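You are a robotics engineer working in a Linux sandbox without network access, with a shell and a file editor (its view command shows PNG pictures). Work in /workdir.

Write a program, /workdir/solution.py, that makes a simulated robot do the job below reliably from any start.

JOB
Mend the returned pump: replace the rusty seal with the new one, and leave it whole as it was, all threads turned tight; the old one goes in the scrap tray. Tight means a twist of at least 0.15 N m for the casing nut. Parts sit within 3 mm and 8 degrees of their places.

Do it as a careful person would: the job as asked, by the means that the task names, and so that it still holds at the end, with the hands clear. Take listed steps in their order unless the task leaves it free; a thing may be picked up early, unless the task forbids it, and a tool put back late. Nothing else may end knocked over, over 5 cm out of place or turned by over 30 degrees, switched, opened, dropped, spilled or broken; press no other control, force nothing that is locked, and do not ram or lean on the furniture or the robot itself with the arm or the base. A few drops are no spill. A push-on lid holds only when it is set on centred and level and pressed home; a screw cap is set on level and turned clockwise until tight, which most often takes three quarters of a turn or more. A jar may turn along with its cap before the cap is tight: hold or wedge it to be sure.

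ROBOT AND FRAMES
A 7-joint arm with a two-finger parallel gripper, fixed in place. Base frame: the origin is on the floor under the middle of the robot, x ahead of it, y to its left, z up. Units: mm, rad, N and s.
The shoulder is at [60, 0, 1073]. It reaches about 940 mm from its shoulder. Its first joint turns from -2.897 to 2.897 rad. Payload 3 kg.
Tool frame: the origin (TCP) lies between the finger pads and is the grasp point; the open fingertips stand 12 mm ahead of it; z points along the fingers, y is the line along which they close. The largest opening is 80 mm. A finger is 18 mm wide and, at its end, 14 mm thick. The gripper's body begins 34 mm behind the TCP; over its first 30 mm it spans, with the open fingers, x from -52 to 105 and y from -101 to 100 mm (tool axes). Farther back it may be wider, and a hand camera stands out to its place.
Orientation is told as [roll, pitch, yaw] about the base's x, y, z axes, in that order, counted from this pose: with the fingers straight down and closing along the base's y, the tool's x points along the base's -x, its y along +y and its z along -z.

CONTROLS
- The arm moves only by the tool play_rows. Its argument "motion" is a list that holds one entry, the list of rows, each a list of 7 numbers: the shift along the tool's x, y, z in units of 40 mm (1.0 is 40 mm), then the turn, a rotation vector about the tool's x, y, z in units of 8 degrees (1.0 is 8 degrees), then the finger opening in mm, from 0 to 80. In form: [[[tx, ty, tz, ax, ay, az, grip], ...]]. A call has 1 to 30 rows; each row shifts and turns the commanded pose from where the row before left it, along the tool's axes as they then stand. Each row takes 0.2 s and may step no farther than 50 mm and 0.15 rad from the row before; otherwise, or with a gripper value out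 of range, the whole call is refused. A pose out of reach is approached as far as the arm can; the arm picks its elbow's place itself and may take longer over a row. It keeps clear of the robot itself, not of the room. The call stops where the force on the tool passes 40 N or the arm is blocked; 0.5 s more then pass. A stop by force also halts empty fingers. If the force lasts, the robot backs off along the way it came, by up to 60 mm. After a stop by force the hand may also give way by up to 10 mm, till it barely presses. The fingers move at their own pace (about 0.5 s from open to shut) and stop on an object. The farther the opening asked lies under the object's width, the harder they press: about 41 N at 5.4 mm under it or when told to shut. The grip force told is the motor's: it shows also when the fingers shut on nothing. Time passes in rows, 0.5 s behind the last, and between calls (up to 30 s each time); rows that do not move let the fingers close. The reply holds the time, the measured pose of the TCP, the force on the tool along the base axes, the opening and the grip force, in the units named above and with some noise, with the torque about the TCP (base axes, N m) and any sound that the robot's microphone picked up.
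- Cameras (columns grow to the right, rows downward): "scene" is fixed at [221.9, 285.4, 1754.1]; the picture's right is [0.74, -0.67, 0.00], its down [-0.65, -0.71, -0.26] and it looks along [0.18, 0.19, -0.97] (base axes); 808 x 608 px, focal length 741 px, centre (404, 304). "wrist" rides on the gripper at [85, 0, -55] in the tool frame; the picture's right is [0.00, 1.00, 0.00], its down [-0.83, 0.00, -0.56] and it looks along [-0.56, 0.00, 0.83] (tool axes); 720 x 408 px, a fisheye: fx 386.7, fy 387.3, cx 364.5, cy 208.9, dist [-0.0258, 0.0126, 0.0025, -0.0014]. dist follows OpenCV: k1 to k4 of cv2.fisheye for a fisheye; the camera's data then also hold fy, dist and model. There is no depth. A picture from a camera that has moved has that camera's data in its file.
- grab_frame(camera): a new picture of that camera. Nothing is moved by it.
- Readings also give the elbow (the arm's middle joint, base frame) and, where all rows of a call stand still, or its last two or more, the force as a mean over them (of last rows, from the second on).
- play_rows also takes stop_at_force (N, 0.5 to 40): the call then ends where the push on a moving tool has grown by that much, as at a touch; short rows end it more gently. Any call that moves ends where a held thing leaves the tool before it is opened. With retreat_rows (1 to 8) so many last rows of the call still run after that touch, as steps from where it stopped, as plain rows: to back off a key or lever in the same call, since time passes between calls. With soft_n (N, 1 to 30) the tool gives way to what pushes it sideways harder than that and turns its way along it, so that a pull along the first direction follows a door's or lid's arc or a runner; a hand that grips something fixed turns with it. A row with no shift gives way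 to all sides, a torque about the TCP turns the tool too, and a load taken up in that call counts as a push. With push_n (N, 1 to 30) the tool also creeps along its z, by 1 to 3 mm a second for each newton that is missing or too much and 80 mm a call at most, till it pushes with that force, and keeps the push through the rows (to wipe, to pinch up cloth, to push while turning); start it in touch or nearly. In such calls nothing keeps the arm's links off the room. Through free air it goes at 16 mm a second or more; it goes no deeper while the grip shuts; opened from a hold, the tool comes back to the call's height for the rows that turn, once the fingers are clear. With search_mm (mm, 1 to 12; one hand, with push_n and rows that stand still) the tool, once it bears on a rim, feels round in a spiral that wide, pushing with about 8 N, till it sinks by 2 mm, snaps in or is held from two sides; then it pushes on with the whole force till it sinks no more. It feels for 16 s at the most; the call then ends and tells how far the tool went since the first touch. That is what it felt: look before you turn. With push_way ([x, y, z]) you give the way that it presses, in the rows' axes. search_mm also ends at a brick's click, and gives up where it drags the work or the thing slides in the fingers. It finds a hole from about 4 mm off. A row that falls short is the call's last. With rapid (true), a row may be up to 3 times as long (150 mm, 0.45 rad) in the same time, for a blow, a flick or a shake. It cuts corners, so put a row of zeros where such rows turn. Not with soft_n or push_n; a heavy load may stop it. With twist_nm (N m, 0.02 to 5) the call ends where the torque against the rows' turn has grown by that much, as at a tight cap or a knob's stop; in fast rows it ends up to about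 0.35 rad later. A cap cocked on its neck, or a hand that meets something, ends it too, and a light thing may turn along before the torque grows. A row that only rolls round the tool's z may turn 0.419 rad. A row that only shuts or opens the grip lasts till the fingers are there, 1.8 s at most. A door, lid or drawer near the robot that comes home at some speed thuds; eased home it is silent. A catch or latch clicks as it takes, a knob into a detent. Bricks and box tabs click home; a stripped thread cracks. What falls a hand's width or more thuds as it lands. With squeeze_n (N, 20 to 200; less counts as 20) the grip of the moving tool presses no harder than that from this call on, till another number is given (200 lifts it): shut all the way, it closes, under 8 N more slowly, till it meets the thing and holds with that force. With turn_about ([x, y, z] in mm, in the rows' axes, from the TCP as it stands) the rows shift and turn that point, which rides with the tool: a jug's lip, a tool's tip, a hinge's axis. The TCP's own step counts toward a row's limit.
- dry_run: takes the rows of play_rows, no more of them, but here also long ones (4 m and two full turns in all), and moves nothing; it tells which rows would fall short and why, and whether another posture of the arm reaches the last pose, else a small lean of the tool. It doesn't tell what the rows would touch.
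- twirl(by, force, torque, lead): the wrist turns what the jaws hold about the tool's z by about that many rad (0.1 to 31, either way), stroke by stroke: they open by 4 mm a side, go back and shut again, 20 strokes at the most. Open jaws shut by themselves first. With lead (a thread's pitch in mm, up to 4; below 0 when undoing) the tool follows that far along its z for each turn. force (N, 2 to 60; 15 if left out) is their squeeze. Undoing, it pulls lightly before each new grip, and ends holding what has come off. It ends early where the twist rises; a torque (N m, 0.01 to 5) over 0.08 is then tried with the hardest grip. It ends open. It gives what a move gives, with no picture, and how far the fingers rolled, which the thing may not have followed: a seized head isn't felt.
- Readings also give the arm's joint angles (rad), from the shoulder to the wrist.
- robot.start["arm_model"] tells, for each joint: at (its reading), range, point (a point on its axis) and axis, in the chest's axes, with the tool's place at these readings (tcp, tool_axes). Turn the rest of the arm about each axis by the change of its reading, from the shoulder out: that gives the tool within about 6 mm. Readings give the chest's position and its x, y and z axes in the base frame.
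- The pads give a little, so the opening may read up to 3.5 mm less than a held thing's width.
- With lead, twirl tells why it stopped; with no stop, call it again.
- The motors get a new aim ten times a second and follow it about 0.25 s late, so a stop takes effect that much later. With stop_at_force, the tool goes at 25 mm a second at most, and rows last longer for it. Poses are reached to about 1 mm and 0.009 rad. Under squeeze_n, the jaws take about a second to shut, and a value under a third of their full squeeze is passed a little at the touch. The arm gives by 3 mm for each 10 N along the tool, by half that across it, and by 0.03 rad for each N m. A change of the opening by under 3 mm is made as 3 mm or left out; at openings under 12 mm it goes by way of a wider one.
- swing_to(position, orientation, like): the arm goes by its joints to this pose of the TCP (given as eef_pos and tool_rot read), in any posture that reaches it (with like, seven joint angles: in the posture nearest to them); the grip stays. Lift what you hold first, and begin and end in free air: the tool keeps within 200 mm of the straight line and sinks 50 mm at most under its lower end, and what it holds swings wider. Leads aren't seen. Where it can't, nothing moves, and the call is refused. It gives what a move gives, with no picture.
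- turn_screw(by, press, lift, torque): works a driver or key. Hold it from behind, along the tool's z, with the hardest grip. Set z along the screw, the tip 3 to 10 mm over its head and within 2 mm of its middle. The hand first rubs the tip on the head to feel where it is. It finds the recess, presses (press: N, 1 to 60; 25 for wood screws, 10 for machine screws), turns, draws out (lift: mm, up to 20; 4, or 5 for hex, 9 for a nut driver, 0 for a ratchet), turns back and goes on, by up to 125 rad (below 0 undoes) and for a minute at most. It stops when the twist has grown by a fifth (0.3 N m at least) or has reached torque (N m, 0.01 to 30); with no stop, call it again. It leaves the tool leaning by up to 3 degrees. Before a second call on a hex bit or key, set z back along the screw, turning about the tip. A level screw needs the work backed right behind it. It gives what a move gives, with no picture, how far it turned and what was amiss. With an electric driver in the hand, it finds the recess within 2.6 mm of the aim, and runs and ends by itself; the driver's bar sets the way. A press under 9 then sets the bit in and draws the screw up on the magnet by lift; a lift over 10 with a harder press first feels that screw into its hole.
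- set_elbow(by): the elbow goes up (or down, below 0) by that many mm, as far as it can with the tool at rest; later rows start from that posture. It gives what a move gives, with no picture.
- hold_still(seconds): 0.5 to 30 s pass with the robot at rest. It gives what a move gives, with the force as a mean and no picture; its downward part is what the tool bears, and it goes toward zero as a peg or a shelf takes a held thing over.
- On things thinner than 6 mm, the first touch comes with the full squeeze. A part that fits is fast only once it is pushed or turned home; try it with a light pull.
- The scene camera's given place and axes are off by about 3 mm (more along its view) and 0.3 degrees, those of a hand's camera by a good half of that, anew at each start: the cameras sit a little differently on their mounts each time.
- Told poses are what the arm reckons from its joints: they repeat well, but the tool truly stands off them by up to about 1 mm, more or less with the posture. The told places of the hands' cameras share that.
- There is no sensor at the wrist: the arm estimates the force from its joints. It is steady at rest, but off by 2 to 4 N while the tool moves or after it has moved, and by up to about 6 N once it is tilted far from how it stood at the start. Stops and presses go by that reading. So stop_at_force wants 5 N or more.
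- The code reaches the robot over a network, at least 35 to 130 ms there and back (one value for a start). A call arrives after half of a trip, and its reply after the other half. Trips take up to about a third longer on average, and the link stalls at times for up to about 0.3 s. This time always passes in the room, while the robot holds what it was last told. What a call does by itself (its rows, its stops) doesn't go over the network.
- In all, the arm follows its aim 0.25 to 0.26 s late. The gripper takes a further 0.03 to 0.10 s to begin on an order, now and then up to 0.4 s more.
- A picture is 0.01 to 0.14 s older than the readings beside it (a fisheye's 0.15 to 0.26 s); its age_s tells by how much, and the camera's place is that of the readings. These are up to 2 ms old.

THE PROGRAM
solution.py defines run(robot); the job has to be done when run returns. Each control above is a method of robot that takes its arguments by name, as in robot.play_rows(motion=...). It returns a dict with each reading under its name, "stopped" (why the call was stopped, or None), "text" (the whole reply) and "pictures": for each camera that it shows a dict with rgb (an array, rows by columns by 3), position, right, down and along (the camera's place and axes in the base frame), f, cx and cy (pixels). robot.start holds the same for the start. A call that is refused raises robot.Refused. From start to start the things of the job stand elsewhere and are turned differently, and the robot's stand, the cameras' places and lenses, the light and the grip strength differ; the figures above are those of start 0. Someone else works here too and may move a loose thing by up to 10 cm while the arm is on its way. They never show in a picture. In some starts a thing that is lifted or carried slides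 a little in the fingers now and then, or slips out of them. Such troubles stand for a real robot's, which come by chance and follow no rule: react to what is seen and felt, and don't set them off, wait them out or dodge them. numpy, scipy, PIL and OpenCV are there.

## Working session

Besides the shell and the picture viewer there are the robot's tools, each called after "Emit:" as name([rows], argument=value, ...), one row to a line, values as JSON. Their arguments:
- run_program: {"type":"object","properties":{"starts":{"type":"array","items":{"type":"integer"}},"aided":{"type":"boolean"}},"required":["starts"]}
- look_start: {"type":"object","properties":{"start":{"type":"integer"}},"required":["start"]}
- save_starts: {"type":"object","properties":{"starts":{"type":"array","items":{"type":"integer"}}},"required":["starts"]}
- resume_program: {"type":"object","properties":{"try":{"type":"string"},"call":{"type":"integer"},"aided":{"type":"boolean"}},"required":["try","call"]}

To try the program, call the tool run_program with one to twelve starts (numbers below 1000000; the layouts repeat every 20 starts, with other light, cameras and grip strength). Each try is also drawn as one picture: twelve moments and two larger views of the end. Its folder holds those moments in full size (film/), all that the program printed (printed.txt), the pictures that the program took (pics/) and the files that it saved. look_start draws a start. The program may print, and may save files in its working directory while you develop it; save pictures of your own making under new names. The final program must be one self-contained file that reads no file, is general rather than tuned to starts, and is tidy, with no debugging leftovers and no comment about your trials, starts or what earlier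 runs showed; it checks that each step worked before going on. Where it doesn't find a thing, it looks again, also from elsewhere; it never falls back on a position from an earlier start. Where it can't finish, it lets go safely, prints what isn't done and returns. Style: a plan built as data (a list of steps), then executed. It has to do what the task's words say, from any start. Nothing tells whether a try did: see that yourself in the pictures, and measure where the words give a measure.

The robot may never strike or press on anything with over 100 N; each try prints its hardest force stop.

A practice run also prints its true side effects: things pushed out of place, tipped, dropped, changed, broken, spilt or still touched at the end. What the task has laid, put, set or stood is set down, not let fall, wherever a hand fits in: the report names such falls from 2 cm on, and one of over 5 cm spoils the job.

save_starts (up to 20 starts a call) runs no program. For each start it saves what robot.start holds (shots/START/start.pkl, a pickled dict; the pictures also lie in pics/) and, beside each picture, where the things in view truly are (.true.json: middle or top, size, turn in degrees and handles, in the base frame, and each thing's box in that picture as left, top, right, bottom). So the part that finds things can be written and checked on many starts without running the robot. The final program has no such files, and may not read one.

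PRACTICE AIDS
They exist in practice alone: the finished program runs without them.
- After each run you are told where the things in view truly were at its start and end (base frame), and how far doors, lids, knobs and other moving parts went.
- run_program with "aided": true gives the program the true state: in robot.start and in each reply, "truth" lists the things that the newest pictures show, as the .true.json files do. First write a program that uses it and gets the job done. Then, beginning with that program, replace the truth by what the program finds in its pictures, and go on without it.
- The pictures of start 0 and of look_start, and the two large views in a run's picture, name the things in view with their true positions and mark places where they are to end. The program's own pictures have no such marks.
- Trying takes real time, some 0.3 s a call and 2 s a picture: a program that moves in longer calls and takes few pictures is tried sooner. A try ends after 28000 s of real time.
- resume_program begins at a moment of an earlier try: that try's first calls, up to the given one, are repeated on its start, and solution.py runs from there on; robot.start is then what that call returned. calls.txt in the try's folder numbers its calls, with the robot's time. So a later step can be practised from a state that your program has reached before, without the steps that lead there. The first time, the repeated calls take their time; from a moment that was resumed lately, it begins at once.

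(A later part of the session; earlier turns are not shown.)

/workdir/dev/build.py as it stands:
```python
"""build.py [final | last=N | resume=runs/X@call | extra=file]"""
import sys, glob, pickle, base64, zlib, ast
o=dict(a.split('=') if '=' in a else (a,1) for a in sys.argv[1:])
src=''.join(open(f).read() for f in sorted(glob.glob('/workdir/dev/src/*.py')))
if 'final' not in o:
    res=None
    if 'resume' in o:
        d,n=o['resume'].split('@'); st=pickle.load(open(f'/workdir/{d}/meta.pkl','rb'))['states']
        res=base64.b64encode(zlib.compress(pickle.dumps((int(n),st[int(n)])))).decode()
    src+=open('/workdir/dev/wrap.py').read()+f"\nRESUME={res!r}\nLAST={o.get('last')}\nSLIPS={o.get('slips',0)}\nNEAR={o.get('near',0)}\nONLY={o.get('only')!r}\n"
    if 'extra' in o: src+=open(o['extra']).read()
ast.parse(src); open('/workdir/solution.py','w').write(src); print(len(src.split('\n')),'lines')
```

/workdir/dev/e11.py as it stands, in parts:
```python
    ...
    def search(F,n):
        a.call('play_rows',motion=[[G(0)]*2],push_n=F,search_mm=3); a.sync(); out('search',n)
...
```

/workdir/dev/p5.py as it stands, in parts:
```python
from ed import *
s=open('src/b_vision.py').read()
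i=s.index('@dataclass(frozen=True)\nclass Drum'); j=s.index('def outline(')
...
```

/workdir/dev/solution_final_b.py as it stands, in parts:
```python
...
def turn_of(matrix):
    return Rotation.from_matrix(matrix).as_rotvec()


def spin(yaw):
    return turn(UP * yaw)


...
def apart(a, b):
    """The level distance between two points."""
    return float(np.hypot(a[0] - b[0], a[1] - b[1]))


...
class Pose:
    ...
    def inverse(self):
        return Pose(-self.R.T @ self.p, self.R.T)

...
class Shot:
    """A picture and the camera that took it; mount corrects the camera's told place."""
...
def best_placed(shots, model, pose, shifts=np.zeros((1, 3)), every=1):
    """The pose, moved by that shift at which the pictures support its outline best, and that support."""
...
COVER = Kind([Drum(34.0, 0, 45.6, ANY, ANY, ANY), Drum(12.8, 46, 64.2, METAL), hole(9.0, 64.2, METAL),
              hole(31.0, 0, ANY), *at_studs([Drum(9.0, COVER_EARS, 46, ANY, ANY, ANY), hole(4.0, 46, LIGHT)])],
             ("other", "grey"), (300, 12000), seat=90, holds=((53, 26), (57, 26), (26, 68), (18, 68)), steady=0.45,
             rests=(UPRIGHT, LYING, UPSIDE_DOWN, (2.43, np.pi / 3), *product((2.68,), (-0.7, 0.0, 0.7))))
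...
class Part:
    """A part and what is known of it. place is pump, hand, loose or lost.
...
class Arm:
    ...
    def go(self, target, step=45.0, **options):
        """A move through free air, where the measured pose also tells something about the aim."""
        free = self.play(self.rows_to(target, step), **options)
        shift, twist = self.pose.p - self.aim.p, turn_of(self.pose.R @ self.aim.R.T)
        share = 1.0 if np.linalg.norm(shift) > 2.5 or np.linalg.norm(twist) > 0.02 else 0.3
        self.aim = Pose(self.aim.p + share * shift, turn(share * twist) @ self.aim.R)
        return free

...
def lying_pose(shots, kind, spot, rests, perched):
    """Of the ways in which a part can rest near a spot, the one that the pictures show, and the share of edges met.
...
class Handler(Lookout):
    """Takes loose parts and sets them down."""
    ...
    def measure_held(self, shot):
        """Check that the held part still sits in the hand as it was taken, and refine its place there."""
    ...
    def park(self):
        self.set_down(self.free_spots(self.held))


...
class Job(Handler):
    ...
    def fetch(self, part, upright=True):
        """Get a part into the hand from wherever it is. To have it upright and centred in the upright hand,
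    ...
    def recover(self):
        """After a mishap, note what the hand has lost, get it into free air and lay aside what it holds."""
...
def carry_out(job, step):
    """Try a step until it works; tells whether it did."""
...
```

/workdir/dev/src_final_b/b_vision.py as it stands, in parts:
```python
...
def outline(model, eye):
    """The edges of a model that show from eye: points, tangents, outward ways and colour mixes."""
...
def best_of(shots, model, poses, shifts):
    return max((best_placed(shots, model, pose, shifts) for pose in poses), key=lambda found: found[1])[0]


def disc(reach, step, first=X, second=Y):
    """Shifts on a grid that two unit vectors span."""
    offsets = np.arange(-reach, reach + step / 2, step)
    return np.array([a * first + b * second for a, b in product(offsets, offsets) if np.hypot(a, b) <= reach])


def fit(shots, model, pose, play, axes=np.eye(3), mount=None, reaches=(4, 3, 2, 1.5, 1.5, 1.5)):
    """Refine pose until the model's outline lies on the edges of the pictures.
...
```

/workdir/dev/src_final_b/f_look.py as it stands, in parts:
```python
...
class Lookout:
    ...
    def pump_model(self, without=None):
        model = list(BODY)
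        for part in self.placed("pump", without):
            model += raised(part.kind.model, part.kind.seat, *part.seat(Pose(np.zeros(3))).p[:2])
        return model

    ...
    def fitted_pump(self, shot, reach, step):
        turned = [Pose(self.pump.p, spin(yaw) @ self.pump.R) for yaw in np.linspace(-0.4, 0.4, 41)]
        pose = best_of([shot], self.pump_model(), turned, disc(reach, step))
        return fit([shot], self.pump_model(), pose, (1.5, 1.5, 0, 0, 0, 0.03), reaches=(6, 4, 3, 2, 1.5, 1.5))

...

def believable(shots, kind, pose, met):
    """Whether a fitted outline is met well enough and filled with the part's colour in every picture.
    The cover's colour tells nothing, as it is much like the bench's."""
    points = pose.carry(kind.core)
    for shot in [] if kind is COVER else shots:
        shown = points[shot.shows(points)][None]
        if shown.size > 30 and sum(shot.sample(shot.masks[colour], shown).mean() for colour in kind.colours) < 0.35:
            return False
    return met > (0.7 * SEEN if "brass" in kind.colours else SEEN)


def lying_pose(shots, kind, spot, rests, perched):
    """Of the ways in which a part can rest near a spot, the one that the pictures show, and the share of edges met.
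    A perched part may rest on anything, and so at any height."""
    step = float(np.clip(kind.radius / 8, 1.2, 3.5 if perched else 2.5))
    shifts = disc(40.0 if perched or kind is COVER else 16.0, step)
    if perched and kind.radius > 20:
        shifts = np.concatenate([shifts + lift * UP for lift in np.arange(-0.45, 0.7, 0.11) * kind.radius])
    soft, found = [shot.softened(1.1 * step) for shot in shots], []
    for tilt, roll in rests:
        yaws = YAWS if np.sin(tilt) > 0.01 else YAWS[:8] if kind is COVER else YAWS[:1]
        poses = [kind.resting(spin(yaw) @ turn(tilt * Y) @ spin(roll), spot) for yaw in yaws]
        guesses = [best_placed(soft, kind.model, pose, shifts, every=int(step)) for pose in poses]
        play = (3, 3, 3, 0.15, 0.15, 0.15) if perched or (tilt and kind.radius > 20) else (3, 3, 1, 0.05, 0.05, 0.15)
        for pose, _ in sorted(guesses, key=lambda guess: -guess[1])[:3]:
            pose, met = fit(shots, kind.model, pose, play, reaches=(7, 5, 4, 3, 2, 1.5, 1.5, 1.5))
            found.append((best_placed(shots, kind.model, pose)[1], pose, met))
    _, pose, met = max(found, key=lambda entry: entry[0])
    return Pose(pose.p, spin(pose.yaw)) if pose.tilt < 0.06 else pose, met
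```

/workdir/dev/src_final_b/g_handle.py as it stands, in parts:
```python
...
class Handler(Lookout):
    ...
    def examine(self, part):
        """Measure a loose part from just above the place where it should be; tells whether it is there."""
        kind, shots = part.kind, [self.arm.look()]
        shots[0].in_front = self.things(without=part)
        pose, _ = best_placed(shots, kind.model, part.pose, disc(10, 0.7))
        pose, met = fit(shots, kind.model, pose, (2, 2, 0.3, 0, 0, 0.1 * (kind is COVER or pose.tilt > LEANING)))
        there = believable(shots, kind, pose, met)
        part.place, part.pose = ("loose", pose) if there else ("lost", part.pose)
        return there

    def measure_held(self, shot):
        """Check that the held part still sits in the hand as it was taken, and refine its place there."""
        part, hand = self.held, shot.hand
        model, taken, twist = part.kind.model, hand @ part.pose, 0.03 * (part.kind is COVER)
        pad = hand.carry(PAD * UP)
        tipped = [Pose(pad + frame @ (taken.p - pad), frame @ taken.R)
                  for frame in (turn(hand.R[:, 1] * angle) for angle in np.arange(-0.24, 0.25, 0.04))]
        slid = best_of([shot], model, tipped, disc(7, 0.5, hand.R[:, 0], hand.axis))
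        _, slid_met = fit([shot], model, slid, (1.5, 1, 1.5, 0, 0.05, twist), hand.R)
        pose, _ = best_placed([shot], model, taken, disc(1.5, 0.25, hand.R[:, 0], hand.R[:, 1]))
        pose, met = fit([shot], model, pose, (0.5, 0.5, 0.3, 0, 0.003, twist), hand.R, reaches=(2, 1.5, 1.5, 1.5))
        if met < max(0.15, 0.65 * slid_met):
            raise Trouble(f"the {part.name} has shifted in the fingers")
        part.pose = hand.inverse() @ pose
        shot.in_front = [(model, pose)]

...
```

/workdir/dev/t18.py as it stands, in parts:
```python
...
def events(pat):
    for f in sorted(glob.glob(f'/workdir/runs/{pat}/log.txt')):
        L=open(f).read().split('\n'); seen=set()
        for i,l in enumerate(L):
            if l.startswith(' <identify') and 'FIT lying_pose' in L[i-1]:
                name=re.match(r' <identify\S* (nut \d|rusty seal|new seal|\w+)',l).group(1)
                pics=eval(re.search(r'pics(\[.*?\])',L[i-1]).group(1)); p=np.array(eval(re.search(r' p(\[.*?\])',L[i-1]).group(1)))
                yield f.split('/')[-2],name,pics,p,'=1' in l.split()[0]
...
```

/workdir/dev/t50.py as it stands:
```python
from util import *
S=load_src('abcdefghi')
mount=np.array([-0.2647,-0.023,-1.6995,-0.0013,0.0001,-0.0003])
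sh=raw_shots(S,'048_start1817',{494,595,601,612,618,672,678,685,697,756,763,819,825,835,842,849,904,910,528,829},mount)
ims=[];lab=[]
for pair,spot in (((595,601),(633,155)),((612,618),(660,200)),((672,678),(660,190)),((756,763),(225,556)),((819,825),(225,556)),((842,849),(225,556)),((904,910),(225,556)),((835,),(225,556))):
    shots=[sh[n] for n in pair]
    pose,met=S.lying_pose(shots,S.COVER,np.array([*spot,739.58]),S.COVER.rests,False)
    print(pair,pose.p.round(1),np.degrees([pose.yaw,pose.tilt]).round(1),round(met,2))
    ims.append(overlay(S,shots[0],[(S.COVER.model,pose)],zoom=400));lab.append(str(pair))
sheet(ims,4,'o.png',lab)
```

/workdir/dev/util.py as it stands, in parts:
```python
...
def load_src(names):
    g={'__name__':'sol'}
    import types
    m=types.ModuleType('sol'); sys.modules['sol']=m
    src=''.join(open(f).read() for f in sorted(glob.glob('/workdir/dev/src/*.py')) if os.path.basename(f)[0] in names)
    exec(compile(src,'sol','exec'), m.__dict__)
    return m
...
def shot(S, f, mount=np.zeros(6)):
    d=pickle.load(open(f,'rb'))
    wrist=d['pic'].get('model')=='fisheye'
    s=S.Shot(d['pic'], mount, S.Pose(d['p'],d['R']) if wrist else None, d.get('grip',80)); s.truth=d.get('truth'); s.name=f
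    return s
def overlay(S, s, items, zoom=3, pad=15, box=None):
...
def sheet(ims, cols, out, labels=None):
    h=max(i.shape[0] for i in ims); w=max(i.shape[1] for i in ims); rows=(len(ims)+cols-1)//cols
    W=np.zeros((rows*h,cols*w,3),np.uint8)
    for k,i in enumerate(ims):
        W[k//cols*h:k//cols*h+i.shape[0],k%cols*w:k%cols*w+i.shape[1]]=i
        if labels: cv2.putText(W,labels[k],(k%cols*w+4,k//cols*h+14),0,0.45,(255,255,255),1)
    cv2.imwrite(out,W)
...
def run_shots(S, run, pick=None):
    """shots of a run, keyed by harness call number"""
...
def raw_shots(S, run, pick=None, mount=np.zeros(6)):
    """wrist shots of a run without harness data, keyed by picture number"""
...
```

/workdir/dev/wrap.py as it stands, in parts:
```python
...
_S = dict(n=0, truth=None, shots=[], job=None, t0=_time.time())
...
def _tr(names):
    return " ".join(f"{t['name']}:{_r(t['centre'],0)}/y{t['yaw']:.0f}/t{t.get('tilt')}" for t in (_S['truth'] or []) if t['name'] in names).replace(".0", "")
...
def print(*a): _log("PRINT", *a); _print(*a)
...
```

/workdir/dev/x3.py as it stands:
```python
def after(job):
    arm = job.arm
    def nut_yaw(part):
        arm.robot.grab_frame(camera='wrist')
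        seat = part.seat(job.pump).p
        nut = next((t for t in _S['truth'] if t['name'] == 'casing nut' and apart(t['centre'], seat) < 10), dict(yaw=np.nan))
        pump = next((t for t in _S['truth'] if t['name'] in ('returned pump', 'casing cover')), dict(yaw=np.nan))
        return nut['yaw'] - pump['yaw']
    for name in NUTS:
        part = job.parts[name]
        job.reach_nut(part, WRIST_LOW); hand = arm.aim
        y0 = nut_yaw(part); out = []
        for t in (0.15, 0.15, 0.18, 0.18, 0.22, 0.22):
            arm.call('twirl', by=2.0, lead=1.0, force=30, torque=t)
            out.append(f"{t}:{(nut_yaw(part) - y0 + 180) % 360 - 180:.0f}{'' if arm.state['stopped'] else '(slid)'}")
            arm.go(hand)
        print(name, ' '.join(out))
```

View /workdir/dev/o.png

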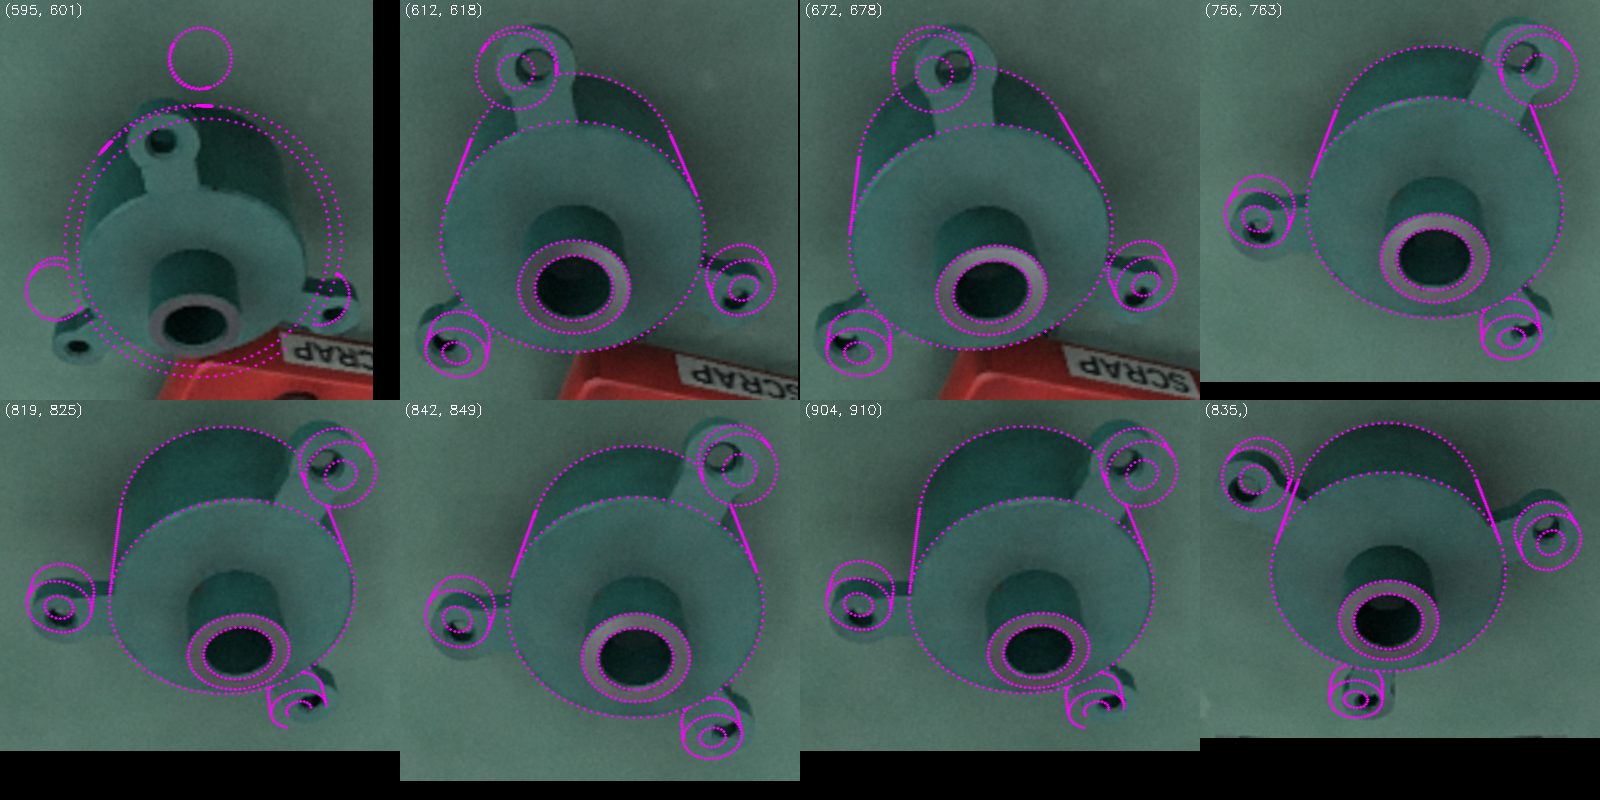

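```bash
cd /workdir/dev && cat ed.py && python3 - <<'E'
import re
def sub(f,a,b):
    p='src/'+f; s=open(p).read(); assert s.count(a)==1,(f,a,s.count(a)); open(p,'w').write(s.replace(a,b))
sub('b_vision.py','''def disc(reach''','''def best_turned(shots, model, pose, shifts=np.zeros((1, 3))):
    """The best supported of the poses that are turned a little about this one's axis and moved by one of the shifts."""
    return best_of(shots, model, [Pose(pose.p, pose.R @ spin(yaw)) for yaw in np.linspace(-0.4, 0.4, 41)], shifts)


def disc(reach''')
sub('f_look.py','''        turned = [Pose(self.pump.p, spin(yaw) @ self.pump.R) for yaw in np.linspace(-0.4, 0.4, 41)]
        pose = best_of([shot], self.pump_model(), turned, disc(reach, step))
''','''        pose = best_turned([shot], self.pump_model(), self.pump, disc(reach, step))
''')
sub('f_look.py','''def believable(''','''def fit_part(shots, kind, pose, play, **options):
    """Fit a part's outline. The cover's round body fits at any turn, so its ears take a search of their own."""
    if kind is COVER:
        pose = best_turned(shots, kind.model, fit(shots, kind.model, pose, play, **options)[0])
    return fit(shots, kind.model, pose, play, **options)


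def believable(''')
sub('f_look.py','''pose, met = fit(shots, kind.model, pose, play, reaches=(7''','''pose, met = fit_part(shots, kind, pose, play, reaches=(7''')
sub('g_handle.py','''fit(shots, kind.model, pose, (2, 2, 0.3''','''fit_part(shots, kind, pose, (2, 2, 0.3''')
sub('g_handle.py','''        part, hand = self.held, shot.hand
        model, taken, twist = part.kind.model, hand @ part.pose, 0.03 * (part.kind is COVER)
''','''        part, kind, hand = self.held, self.held.kind, shot.hand
        model, taken, twist = kind.model, hand @ part.pose, 0.03 * (kind is COVER)
''')
sub('g_handle.py','''fit([shot], model, slid, (1.5, 1, 1.5, 0, 0.05, twist), hand.R)''','''fit_part([shot], kind, slid, (1.5, 1, 1.5, 0, 0.05, twist), axes=hand.R)''')
sub('g_handle.py','''        pose, met = fit([shot], model, pose, (0.5, 0.5, 0.3, 0, 0.003, twist), hand.R, reaches=(2, 1.5, 1.5, 1.5))
''','''        play = (0.5, 0.5, 0.3, 0, 0.003, twist)
        pose, met = fit_part([shot], kind, pose, play, axes=hand.R, reaches=(2, 1.5, 1.5, 1.5))
''')
E
time python3 t50.py; grep -l "identify=1.00 cover" ../runs/*/log.txt | wc -l; grep -h "identify=1.00 cover" ../runs/*/log.txt | wc -l; nproc
```

```text
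import glob
def sub(k,a,b,n=1):
    f=glob.glob(f'/workdir/dev/src/{k}_*.py')[0] if len(k)==1 else k
    s=open(f).read(); assert a in s,(f,a); assert n!=1 or s.count(a)==1,('multiple',f,a); open(f,'w').write(s.replace(a,b))
def between(k,a,b,new):
    """replace from the start of a up to (not including) b"""
    f=glob.glob(f'/workdir/dev/src/{k}_*.py')[0] if len(k)==1 else k
    s=open(f).read(); i=s.index(a); j=len(s) if b is None else s.index(b,i+1); open(f,'w').write(s[:i]+new+s[j:])
(595, 601) [642.3 179.3 797.3] [-97.5 147.4] 0.17
(612, 618) [657.  200.5 739.8] [10.4  0. ] 0.44
(672, 678) [657.  200.1 739.5] [10.4  0. ] 0.46
(756, 763) [225.  556.3 739.1] [35.1  0. ] 0.46
(819, 825) [225.  556.1 739.8] [35.1  0. ] 0.49
(842, 849) [225.1 556.2 739.3] [35.1  0. ] 0.46
(904, 910) [225.1 556.1 739.6] [35.  0.] 0.48
(835,) [225.  556.5 739.4] [35.2  0. ] 0.45
21
36
2
real	1m31.976s
user	1m26.896s
sys	0m7.484s
```

View /workdir/dev/o.png

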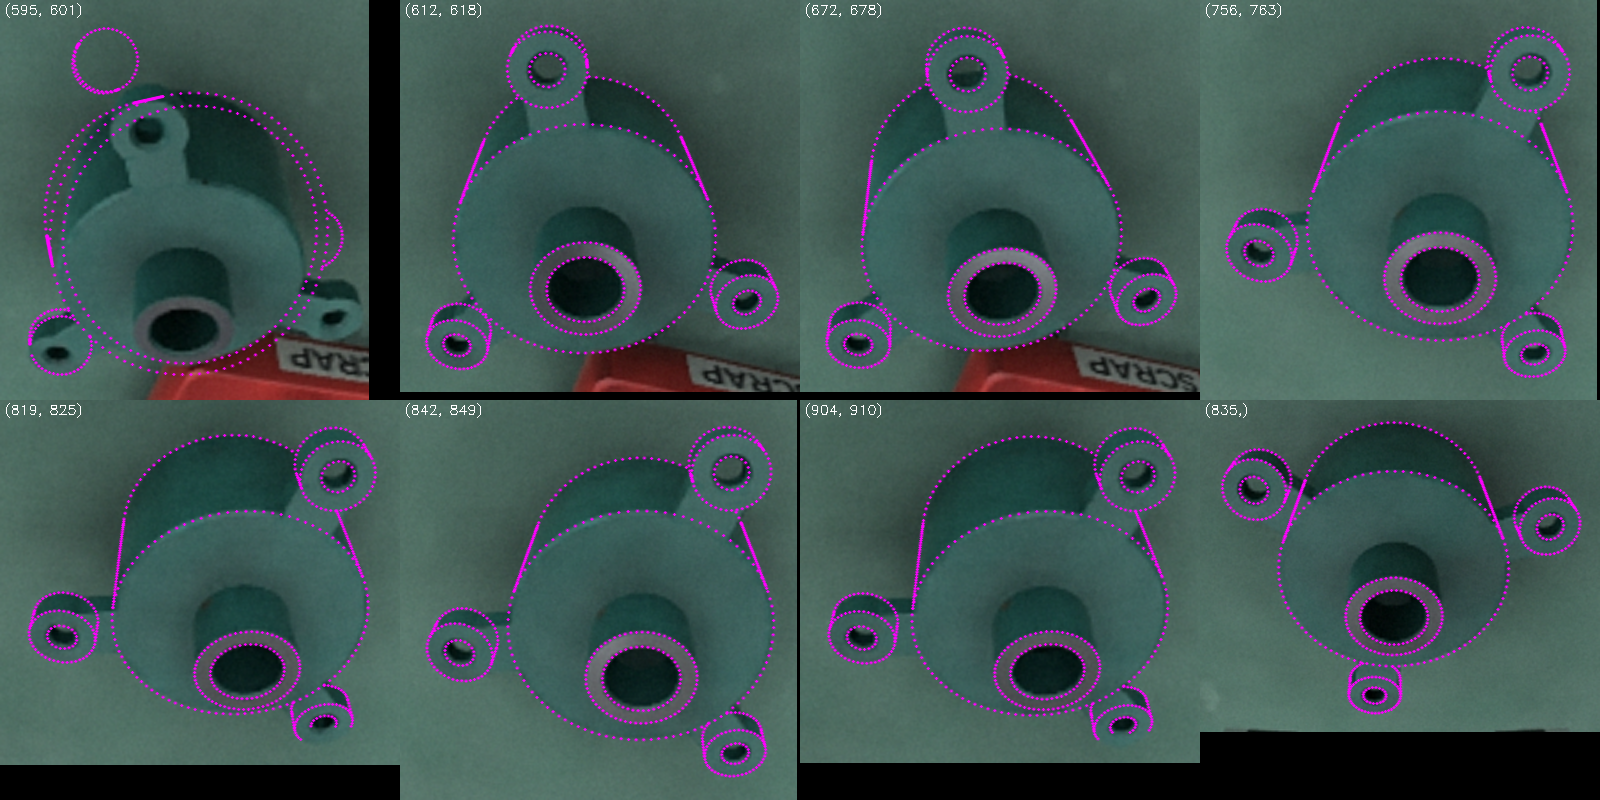

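```bash
cd /workdir/dev && cat > t51.py <<'E'
from util import *
import re
S=load_src('abcdefghi')
part=int(sys.argv[1])
cases=[]
for f in sorted(glob.glob('../runs/*/log.txt')):
    run=f.split('/')[2]
    if not os.path.exists(f'../runs/{run}/meta.pkl'): continue
    L=open(f).read().splitlines()
    for i,l in enumerate(L):
        m=re.match(r' <(identify|examine)=1.00 cover \w+ \[(.*?)\] tilt([\d.]+)',l)
        if m and (m[1]=='identify' or float(m[3])>1 or run>'044'):
            fl=next(x for x in L[i::-1] if 'FIT' in x)
            cases.append((run,m[1],eval(re.search(r'pics(\[.*?\])',fl)[1]),np.array(eval(m[2])),float(m[3]),float(fl.split('met')[-1]),l.split('|')[1][:42]))
for run,what,pics,p,tilt,omet,tr in cases[part::2]:
    try: sh,_=run_shots(S,run,set(pics)); shots=[sh[n] for n in pics]
    except Exception as e: print(run,'skip',repr(e)[:40]); continue
    d=shots[0].d
    if what=='identify':
        t=[t for t in d['truth'] or [] if t['name']=='casing cover']
        spot=np.array([*(t[0]['centre'][:2] if t else p[:2]),d['pump'][0][2]])
        perched=S.apart(spot,d['pump'][0])<40
        if perched: print(run,'perched'); continue
        pose,met=S.lying_pose(shots,S.COVER,spot,S.COVER.rests,False); dy=0
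    else:
        old=S.Pose(*d['parts']['cover'][1])
        pose,_=S.best_placed(shots,S.COVER.model,old,S.disc(10,0.7))
        p0,_=S.fit(shots,S.COVER.model,pose,(2,2,0.3,0,0,0.1))
        pose,met=S.fit_part(shots,S.COVER,pose,(2,2,0.3,0,0,0.1)); dy=np.degrees(S.turn_of(p0.R.T@pose.R)[2])
    print(run,what,'d',(pose.p-p).round(1),'tilt',tilt,round(np.degrees(pose.tilt),1),'dyaw %.1f yaw %.0f'%(dy,(np.degrees(pose.yaw)-90)%120),'met',omet if what=='examine' else '',round(met,2),tr.split('/',1)[-1][:10],flush=True)
E
(OMP_NUM_THREADS=1 timeout 560 python3 t51.py 0 > o0.txt 2>&1 &  OMP_NUM_THREADS=1 timeout 560 python3 t51.py 1 > o1.txt 2>&1; wait); sort o0.txt o1.txt | cut -c1-130
```

```text
027_start8 skip KeyError(165)
028_start13 skip KeyError(180)
028_start13 skip KeyError(395)
028_start13 skip KeyError(414)
028_start13 skip KeyError(424)
028_start13 skip KeyError(443)
028_start13 skip KeyError(453)
028_start13 skip KeyError(471)
028_start13 skip KeyError(482)
028_start13 skip KeyError(521)
028_start19 skip KeyError(169)
029_start0 skip KeyError(181)
029_start10 skip KeyError(201)
029_start12 skip KeyError(427)
029_start12 skip KeyError(474)
029_start12 skip KeyError(897)
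029_start6 skip KeyError(555)
030_start34 skip KeyError(200)
030_start36 skip KeyError(540)
030_start36 skip KeyError(582)
030_start36 skip KeyError(610)
030_start38 skip KeyError(226)
030_start39 skip KeyError(177)
030_start39 skip KeyError(467)
032_start47 identify d [ 0.  0. -0.] tilt 0.0 0.0 dyaw 0.0 yaw 75 met  0.46 y-45/t0 re
032_start47 identify d [-0.  0. -0.] tilt 0.0 0.0 dyaw 0.0 yaw 75 met  0.48 y-45/t0 re
032_start56 examine d [ 0.  -0.  -0.1] tilt 90.3 90.3 dyaw -0.0 yaw 27 met 0.47 0.47 y57/t90 re
032_start56 examine d [-0.   0.   0.1] tilt 179.5 179.5 dyaw 0.0 yaw 49 met 0.49 0.51 y109/t180 
032_start56 identify d [-0. -0.  0.] tilt 90.3 90.3 dyaw 0.0 yaw 27 met  0.52 y57/t90 re
032_start56 identify d [-0. -0. -0.] tilt 0.0 0.0 dyaw 0.0 yaw 15 met  0.44 y15/t0 ret
032_start56 identify d [-0. -0. -0.] tilt 179.5 179.5 dyaw 0.0 yaw 49 met  0.49 y109/t180 
034_start61 identify d [ 0. -0.  0.] tilt 0.0 0.0 dyaw 0.0 yaw 76 met  0.46 y-44/t0 re
034_start70 identify d [ 0. -0.  0.] tilt 0.0 0.0 dyaw 0.0 yaw 75 met  0.48 y-45/t0 re
034_start70 identify d [-0. -0. -0.] tilt 0.0 0.0 dyaw 0.0 yaw 75 met  0.48 y-45/t0 re
035_start82 identify d [-0. -0. -0.] tilt 0.0 0.0 dyaw 0.0 yaw 75 met  0.45 y-45/t0 re
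035_start93 identify d [ 0.  0. -0.] tilt 0.0 0.0 dyaw 0.0 yaw 75 met  0.4 y-45/t0 re
038_start66 identify d [-0.  0. -0.] tilt 0.0 0.0 dyaw 0.0 yaw 30 met  0.47 y-90/t0 re
038_start77 identify d [0. 0. 0.] tilt 0.0 0.0 dyaw 0.0 yaw 74 met  0.46 y-46/t0 re
042_start504 identify d [ 0.  0. -0.] tilt 0.0 0.0 dyaw 0.0 yaw 74 met  0.45 y-46/t0 re
042_start504 identify d [ 0. -0. -0.] tilt 0.0 0.0 dyaw 0.0 yaw 74 met  0.42 y-46/t0 re
042_start504 identify d [-0.  0. -0.] tilt 0.0 0.0 dyaw 0.0 yaw 75 met  0.43 y-45/t0 re
044_start504 examine d [ 0.   0.  -0.1] tilt 0.0 0.0 dyaw 0.0 yaw 75 met 0.45 0.45 y-45/t0 re
044_start81 examine d [ 0.   0.  -0.1] tilt 0.0 0.0 dyaw 0.0 yaw 75 met 0.42 0.42 y-45/t0 re
044_start94 examine d [ 0.   0.  -0.1] tilt 0.0 0.0 dyaw 0.0 yaw 74 met 0.45 0.45 y-45/t0 re
044_start94 examine d [-0.  0.  0.] tilt 0.0 0.0 dyaw 0.0 yaw 75 met 0.46 0.46 y-45/t0 re
044_start94 identify d [ 0.  0. -0.] tilt 0.0 0.0 dyaw 0.0 yaw 75 met  0.48 y-45/t0 re
047_start504 examine d [-3.7  2.5 -0.1] tilt 0.0 0.0 dyaw 0.2 yaw 76 met 0.45 0.13 y-45/t0 re
047_start77 examine d [ 0.5  0.5 -0.8] tilt 0.0 0.0 dyaw 19.6 yaw 94 met 0.45 0.32 y-45/t0 re
047_start81 examine d [ 5.9  7.9 -0.4] tilt 0.0 0.0 dyaw -23.1 yaw 53 met 0.41 0.13 y-45/t0 re
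047_start83 examine d [8.2 2.4 0.3] tilt 0.0 0.0 dyaw 18.3 yaw 92 met 0.45 0.15 y-45/t0 re
047_start91 examine d [1.  8.8 0.4] tilt 0.0 0.0 dyaw -12.1 yaw 62 met 0.45 0.17 y-45/t0 re
047_start94 examine d [-5.   7.8  0.5] tilt 0.0 0.0 dyaw 21.9 yaw 96 met 0.46 0.13 y-45/t0 re
049_start1817 examine d [ 0.   0.  -0.1] tilt 0.0 0.0 dyaw -0.0 yaw 75 met 0.45 0.45 y-45/t0 re
```

```bash
cd /workdir/dev && grep -n "grab_frame" x3.py; sed -i 's/files=files\[len(files)-len(meta\[.shots.\]):\] if len(files)>=len(meta\[.shots.\]) else files/files=files[len(files)-len(meta["shots"]):] if len(files)>=len(meta["shots"]) and not run.startswith("047") else files/' util.py && sed -i "s/^for run,what,pics,p,tilt,omet,tr in cases\[part::2\]:/for run,what,pics,p,tilt,omet,tr in [c for c in cases if c[0][:3]=='047']:/" t51.py && python3 t51.py 0 | cut -c1-130
cat > t52.py <<'E'
from util import *
S=load_src('abcdefghi')
mount=np.array([-0.2647,-0.023,-1.6995,-0.0013,0.0001,-0.0003])
sh=raw_shots(S,'048_start1817',{697,1131},mount)
class J: pass
for n,s in sh.items():
    s=S.Shot(s.picture,mount,s.hand,25.9)
    j=J(); j.held=S.Part('cover',S.COVER,'hand',pose=s.hand.inverse()@S.Pose(s.hand.p-60.5*S.UP,S.spin(np.radians(45.2))))
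    S.Handler.measure_held(j,s); p=s.hand@j.held.pose; print(n,p.p.round(1),np.degrees(p.yaw).round(1))
E
python3 t52.py
```

```text
4:        arm.robot.grab_frame(camera='wrist')
047_start504 examine d [ 0.  0. -0.] tilt 0.0 0.0 dyaw -0.0 yaw 75 met 0.45 0.45 y-45/t0 re
047_start77 examine d [ 0.   0.  -0.1] tilt 0.0 0.0 dyaw 0.0 yaw 75 met 0.45 0.46 y-45/t0 re
047_start81 examine d [ 0.  0. -0.] tilt 0.0 0.0 dyaw 0.0 yaw 75 met 0.41 0.41 y-45/t0 re
047_start83 examine d [ 0.  0. -0.] tilt 0.0 0.0 dyaw 0.0 yaw 75 met 0.45 0.45 y-45/t0 re
047_start91 examine d [ 0.   0.  -0.1] tilt 0.0 0.0 dyaw -0.0 yaw 75 met 0.45 0.45 y-45/t0 re
047_start94 examine d [ 0.  0. -0.] tilt 0.0 0.0 dyaw -0.0 yaw 75 met 0.46 0.46 y-45/t0 reTraceback (most recent call last):
  File "/workdir/dev/t52.py", line 9, in <module>
    S.Handler.measure_held(j,s); p=s.hand@j.held.pose; print(n,p.p.round(1),np.degrees(p.yaw).round(1))
    ~~~~~~~~~~~~~~~~~~~~~~^^^^^
  File "sol", line 1359, in measure_held
sol.Trouble: the cover has shifted in the fingers
```

```bash
cd /workdir/dev && cat > t52.py <<'E'
from util import *
S=load_src('abcdefghi')
mount=np.array([-0.2647,-0.023,-1.6995,-0.0013,0.0001,-0.0003])
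sh=raw_shots(S,'048_start1817',{697,1131},mount)
class J: pass
f0=S.fit_part; ims=[]
def fp(shots,kind,pose,*a,**k):
    p,m=f0(shots,kind,pose,*a,**k); print('  ',pose.p.round(1),'->',p.p.round(1),np.degrees([p.yaw,p.tilt]).round(1),round(m,2)); ims.append(overlay(S,shots[0],[(kind.model,p)],zoom=700)); return p,m
S.fit_part=fp
for n,s in sh.items():
    s=S.Shot(s.picture,mount,s.hand,25.9); print(s.hand.p.round(1),np.degrees(np.pi-s.hand.tilt))
    j=J(); j.held=S.Part('cover',S.COVER,'hand',pose=s.hand.inverse()@S.Pose(s.hand.p-60.5*S.UP,S.spin(np.radians(45.2))))
    try: S.Handler.measure_held(j,s); p=s.hand@j.held.pose; print(n,p.p.round(1),np.degrees(p.yaw).round(1))
    except Exception as e: print(e)
sheet(ims,2,'o.png')
E
python3 t52.py
```

```text
[454.4 396.9 939.3] 0.4578709220015791
   [453.  395.5 876.8] -> [452.8 396.6 876.4] [36.8  0. ] 0.56
   [453.  396.6 878.8] -> [452.9 396.7 878.8] [34.4  0.1] 0.26
the cover has shifted in the fingers
[453.8 395.7 938.8] 0.46774167518798954
   [452.3 394.2 876.5] -> [452.4 395.3 877.4] [46.9  2.2] 0.32
   [452.4 395.3 878.3] -> [452.7 395.8 877.9] [49.4  0.4] 0.58
1131 [452.7 395.8 877.9] 49.4
```

View /workdir/dev/o.png

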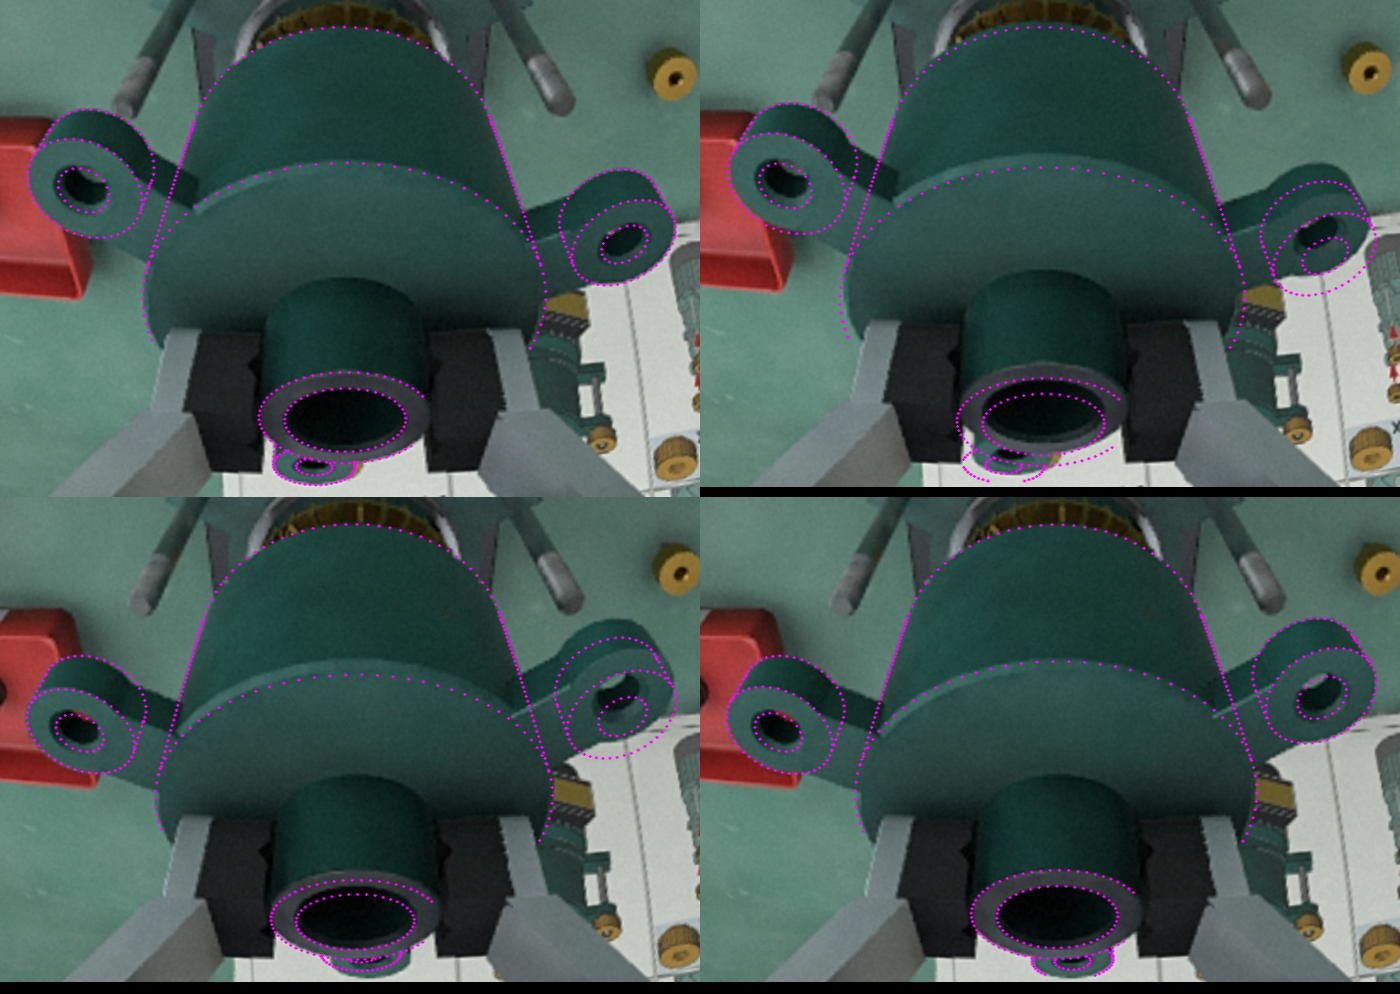

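```bash
cd /workdir && cat > dev/x5.py <<'E'
def experiment(job):
    cover = job.parts['cover']
    for deg, lost in ((6, True), (-8, False), (38, True), (-21, False)):
        _S['step'] = ('x', deg)
        try:
            job.fetch(cover)
            job.arm.go(Pose(job.arm.aim.p, spin(np.radians(deg)) @ job.arm.aim.R))
            cover.pose = cover.pose @ Pose(np.zeros(3), spin(-np.radians(deg)))
            job.park()
            if lost: cover.place = 'lost'
        except Trouble as t:
            print('setup', t); job.recover()
        print(deg, lost, carry_out(job, ('fit_cover', 'cover')), _tr(('casing cover',)))
        carry_out(job, ('take_off', 'cover'))
E
python3 dev/build.py resume=runs/049_start1817@468 extra=dev/x5.py
```

```text
1936 lines
```

Emit:
resume_program(try="049_start1817", call=468, aided=true)

```text
start 1817: the program ran to its end; ended at 1321 s after 406 calls; force stops 0; side effects: none; picture: runs/050_start1817/film.png
truly, at the start (base frame, mm): new seal middle [312.0, 441.0, 747.0], turned -79.0 degrees; casing cover middle [461.0, 404.0, 862.0], turned -45.0 degrees; casing nut middle [486.0, 430.0, 883.0], turned -45.0 degrees; casing nut middle [406.0, 409.0, 883.0], turned -45.0 degrees; casing nut middle [465.0, 350.0, 883.0], turned -45.0 degrees; scrap top [672.0, 333.0, 744.0], turned -45.0 degrees; returned pump middle [452.0, 396.0, 818.0], turned -45.0 degrees; scrap tray middle [672.0, 333.0, 754.0], turned -45.0 degrees
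truly, at the end (base frame, mm): new seal middle [452.0, 397.0, 838.0], turned 56.0 degrees; vaned impeller middle [452.0, 396.0, 850.0], turned -42.0 degrees; casing cover middle [633.0, 164.0, 772.0], turned -45.0 degrees; impeller clip middle [452.0, 396.0, 862.0], turned -45.0 degrees; casing nut middle [388.0, 531.0, 747.0], turned 4.0 degrees; casing nut middle [312.0, 518.0, 747.0], turned 177.0 degrees; casing nut middle [513.0, 255.0, 747.0], turned 105.0 degrees; rusty seal middle [672.0, 333.0, 751.0], turned -90.0 degrees; scrap top [672.0, 333.0, 744.0], turned -45.0 degrees; scrap tray middle [672.0, 333.0, 754.0], turned -45.0 degrees; returned pump middle [452.0, 396.0, 818.0], turned -45.0 degrees
6 True True casing cover:[461,404,862]/y-45/t0
-8 False True casing cover:[460,405,862]/y-45/t0
38 True True casing cover:[461,405,862]/y-45/t0
fit_cover cover: the part slipped out of the fingers
fit_cover cover: the cover has shifted in the fingers
-21 False True casing cover:[460,405,862]/y-45/t0
```

```bash
cd /workdir && grep "PRINT\|<examine\|FIT examine\|FIT fit_part pics\[[0-9]*\] \|<identify\|<measure_held" runs/050_start1817/log.txt | awk '/PRINT 38/{p=1} p' | cut -c1-150; grep -B5 "PRINT fit_cover cover: the part slipped" runs/050_start1817/log.txt | cut -c1-240
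```

```text
PRINT 38 True True casing cover:[461,405,862]/y-45/t0
  FIT fit_part pics[721] p[625.61,156.22,739.56] d[-0.11,-0.02,-0.02] yaw45.52 tilt0.0 met0.47 
  FIT fit_part pics[721] p[625.61,156.22,739.55] d[0.0,0.0,-0.01] yaw45.52 tilt0.0 met0.46 
 <examine=1.00 cover loose [625.61,156.22,739.55] tilt0.0 | casing cover:[634,164,772]/y-44/t0 returned pump:[452,396,818]/y-45/t0
  FIT fit_part pics[745] p[625.56,156.15,739.49] d[-0.33,0.02,-0.09] yaw46.29 tilt0.0 met0.29 
  FIT fit_part pics[745] p[625.62,156.16,739.44] d[0.06,0.0,-0.04] yaw24.83 tilt0.0 met0.45 
 <examine=1.00 cover loose [625.62,156.16,739.44] tilt0.0 | casing cover:[636,161,772]/y-65/t0 returned pump:[452,396,818]/y-45/t0
PRINT fit_cover cover: the part slipped out of the fingers
 <identify=1.00 cover loose [627.85,159.0,739.76] tilt0.0 | casing cover:[639,164,772]/y-65/t0 returned pump:[452,396,818]/y-45/t0
  FIT fit_part pics[786] p[628.1,159.09,739.34] d[0.45,0.28,-0.41] yaw24.69 tilt0.0 met0.47 
  FIT fit_part pics[786] p[628.17,159.11,739.21] d[0.06,0.02,-0.13] yaw24.70 tilt0.0 met0.47 
 <examine=1.00 cover loose [628.17,159.11,739.21] tilt0.0 | casing cover:[639,164,772]/y-65/t0 returned pump:[452,396,818]/y-45/t0
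  FIT fit_part pics[798] p[452.43,395.33,874.31] d[0.04,-0.05,-0.0] yaw45.43 tilt0.1 met0.57 
  FIT fit_part pics[798] p[452.43,395.33,874.31] d[0.0,-0.0,0.0] yaw45.43 tilt0.1 met0.57 
  FIT fit_part pics[798] p[452.43,395.31,877.04] d[0.4,0.62,-0.27] yaw45.13 tilt0.1 met0.18 
  FIT fit_part pics[798] p[452.48,395.49,877.0] d[0.04,0.18,-0.04] yaw43.08 tilt0.1 met0.23 
 <measure_held cover hand [0.17,0.2,61.59] tilt0.0 | casing cover:[461,404,907]/y-45/t0 returned pump:[452,396,818]/y-45/t0
PRINT fit_cover cover: the cover has shifted in the fingers
 <identify=1.00 cover loose [624.7,155.56,739.69] tilt0.0 | casing cover:[633,164,772]/y-44/t0 returned pump:[452,396,818]/y-45/t0
  FIT fit_part pics[830] p[624.63,155.78,739.49] d[0.13,0.42,-0.2] yaw45.60 tilt0.0 met0.46 
  FIT fit_part pics[830] p[624.65,155.8,739.43] d[0.02,0.02,-0.07] yaw45.60 tilt0.0 met0.46 
 <examine=1.00 cover loose [624.65,155.8,739.43] tilt0.0 | casing cover:[633,164,772]/y-44/t0 returned pump:[452,396,818]/y-45/t0
  FIT fit_part pics[842] p[452.06,396.01,878.89] d[0.35,0.17,-0.04] yaw44.88 tilt0.2 met0.57 
  FIT fit_part pics[842] p[452.06,396.02,878.89] d[0.01,0.01,0.0] yaw44.89 tilt0.3 met0.57 
  FIT fit_part pics[842] p[452.04,396.0,878.79] d[-0.36,-0.2,0.87] yaw44.88 tilt0.1 met0.56 
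  FIT fit_part pics[842] p[452.05,396.01,878.87] d[0.01,0.0,0.08] yaw44.88 tilt0.2 met0.57 
 <measure_held cover hand [0.5,-0.19,60.73] tilt0.3 | casing cover:[460,404,911]/y-45/t0 returned pump:[452,396,818]/y-45/t0
PRINT -21 False True casing cover:[460,405,862]/y-45/t0
  #753 rows1  t1113.9 p[625.7,155.6,800.5] a[0.0,-0.6,0.2] r[0.005,0.0,0.433] F[0.4,-1.5,-0.6] m-0.06 w25.9/25.9 q[0.01,0.24,0.0] e1296  
 <take cover hand [-0.16,0.23,61.06] tilt0.3 | casing cover:[636,160,772]/y-65/t0 returned pump:[452,396,818]/y-45/t0
  #754 rows3  t1115.0 p[626.1,156.0,824.8] a[0.4,-0.2,-0.5] r[0.007,0.0,0.434] F[-0.4,0.1,-3.8] m-0.12 w25.9/26.1 q[-0.0,0.26,-0.02] e1309  
  #755 rows4  t1116.2 p[625.7,156.0,931.7] a[-0.1,-0.1,-43.3] r[-0.002,-0.002,0.433] F[0.6,-1.0,-0.7] m-0.18 w11.9/0.1 q[-0.04,0.32,-0.07] e1351 STOP stopped in row 3: the held thing left the tool; the commanded pose is  
 <line_up cover hand [-0.16,0.23,61.06] tilt0.3 | casing cover:[639,164,772]/y-65/t0 returned pump:[452,396,818]/y-45/t0
PRINT fit_cover cover: the part slipped out of the fingers
```

```bash
cd /workdir && python3 dev/build.py final && awk 'length>120' solution.py; python3 dev/unused.py; grep -n "truth\|open(\|pickle\|imwrite" solution.py; cp solution.py dev/solution_final_c.py; rm -rf dev/src_final_c; cp -r dev/src dev/src_final_c; df -h /workdir | tail -1
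```

```text
1799 lines
unused def run
bench 29; red 17; other 10; brass 5; blue 15; grey 6; rust 2; dull 4; silver 2; white 2; 
[]
/dev/vda        252G  4.2G   77G   6% /
```

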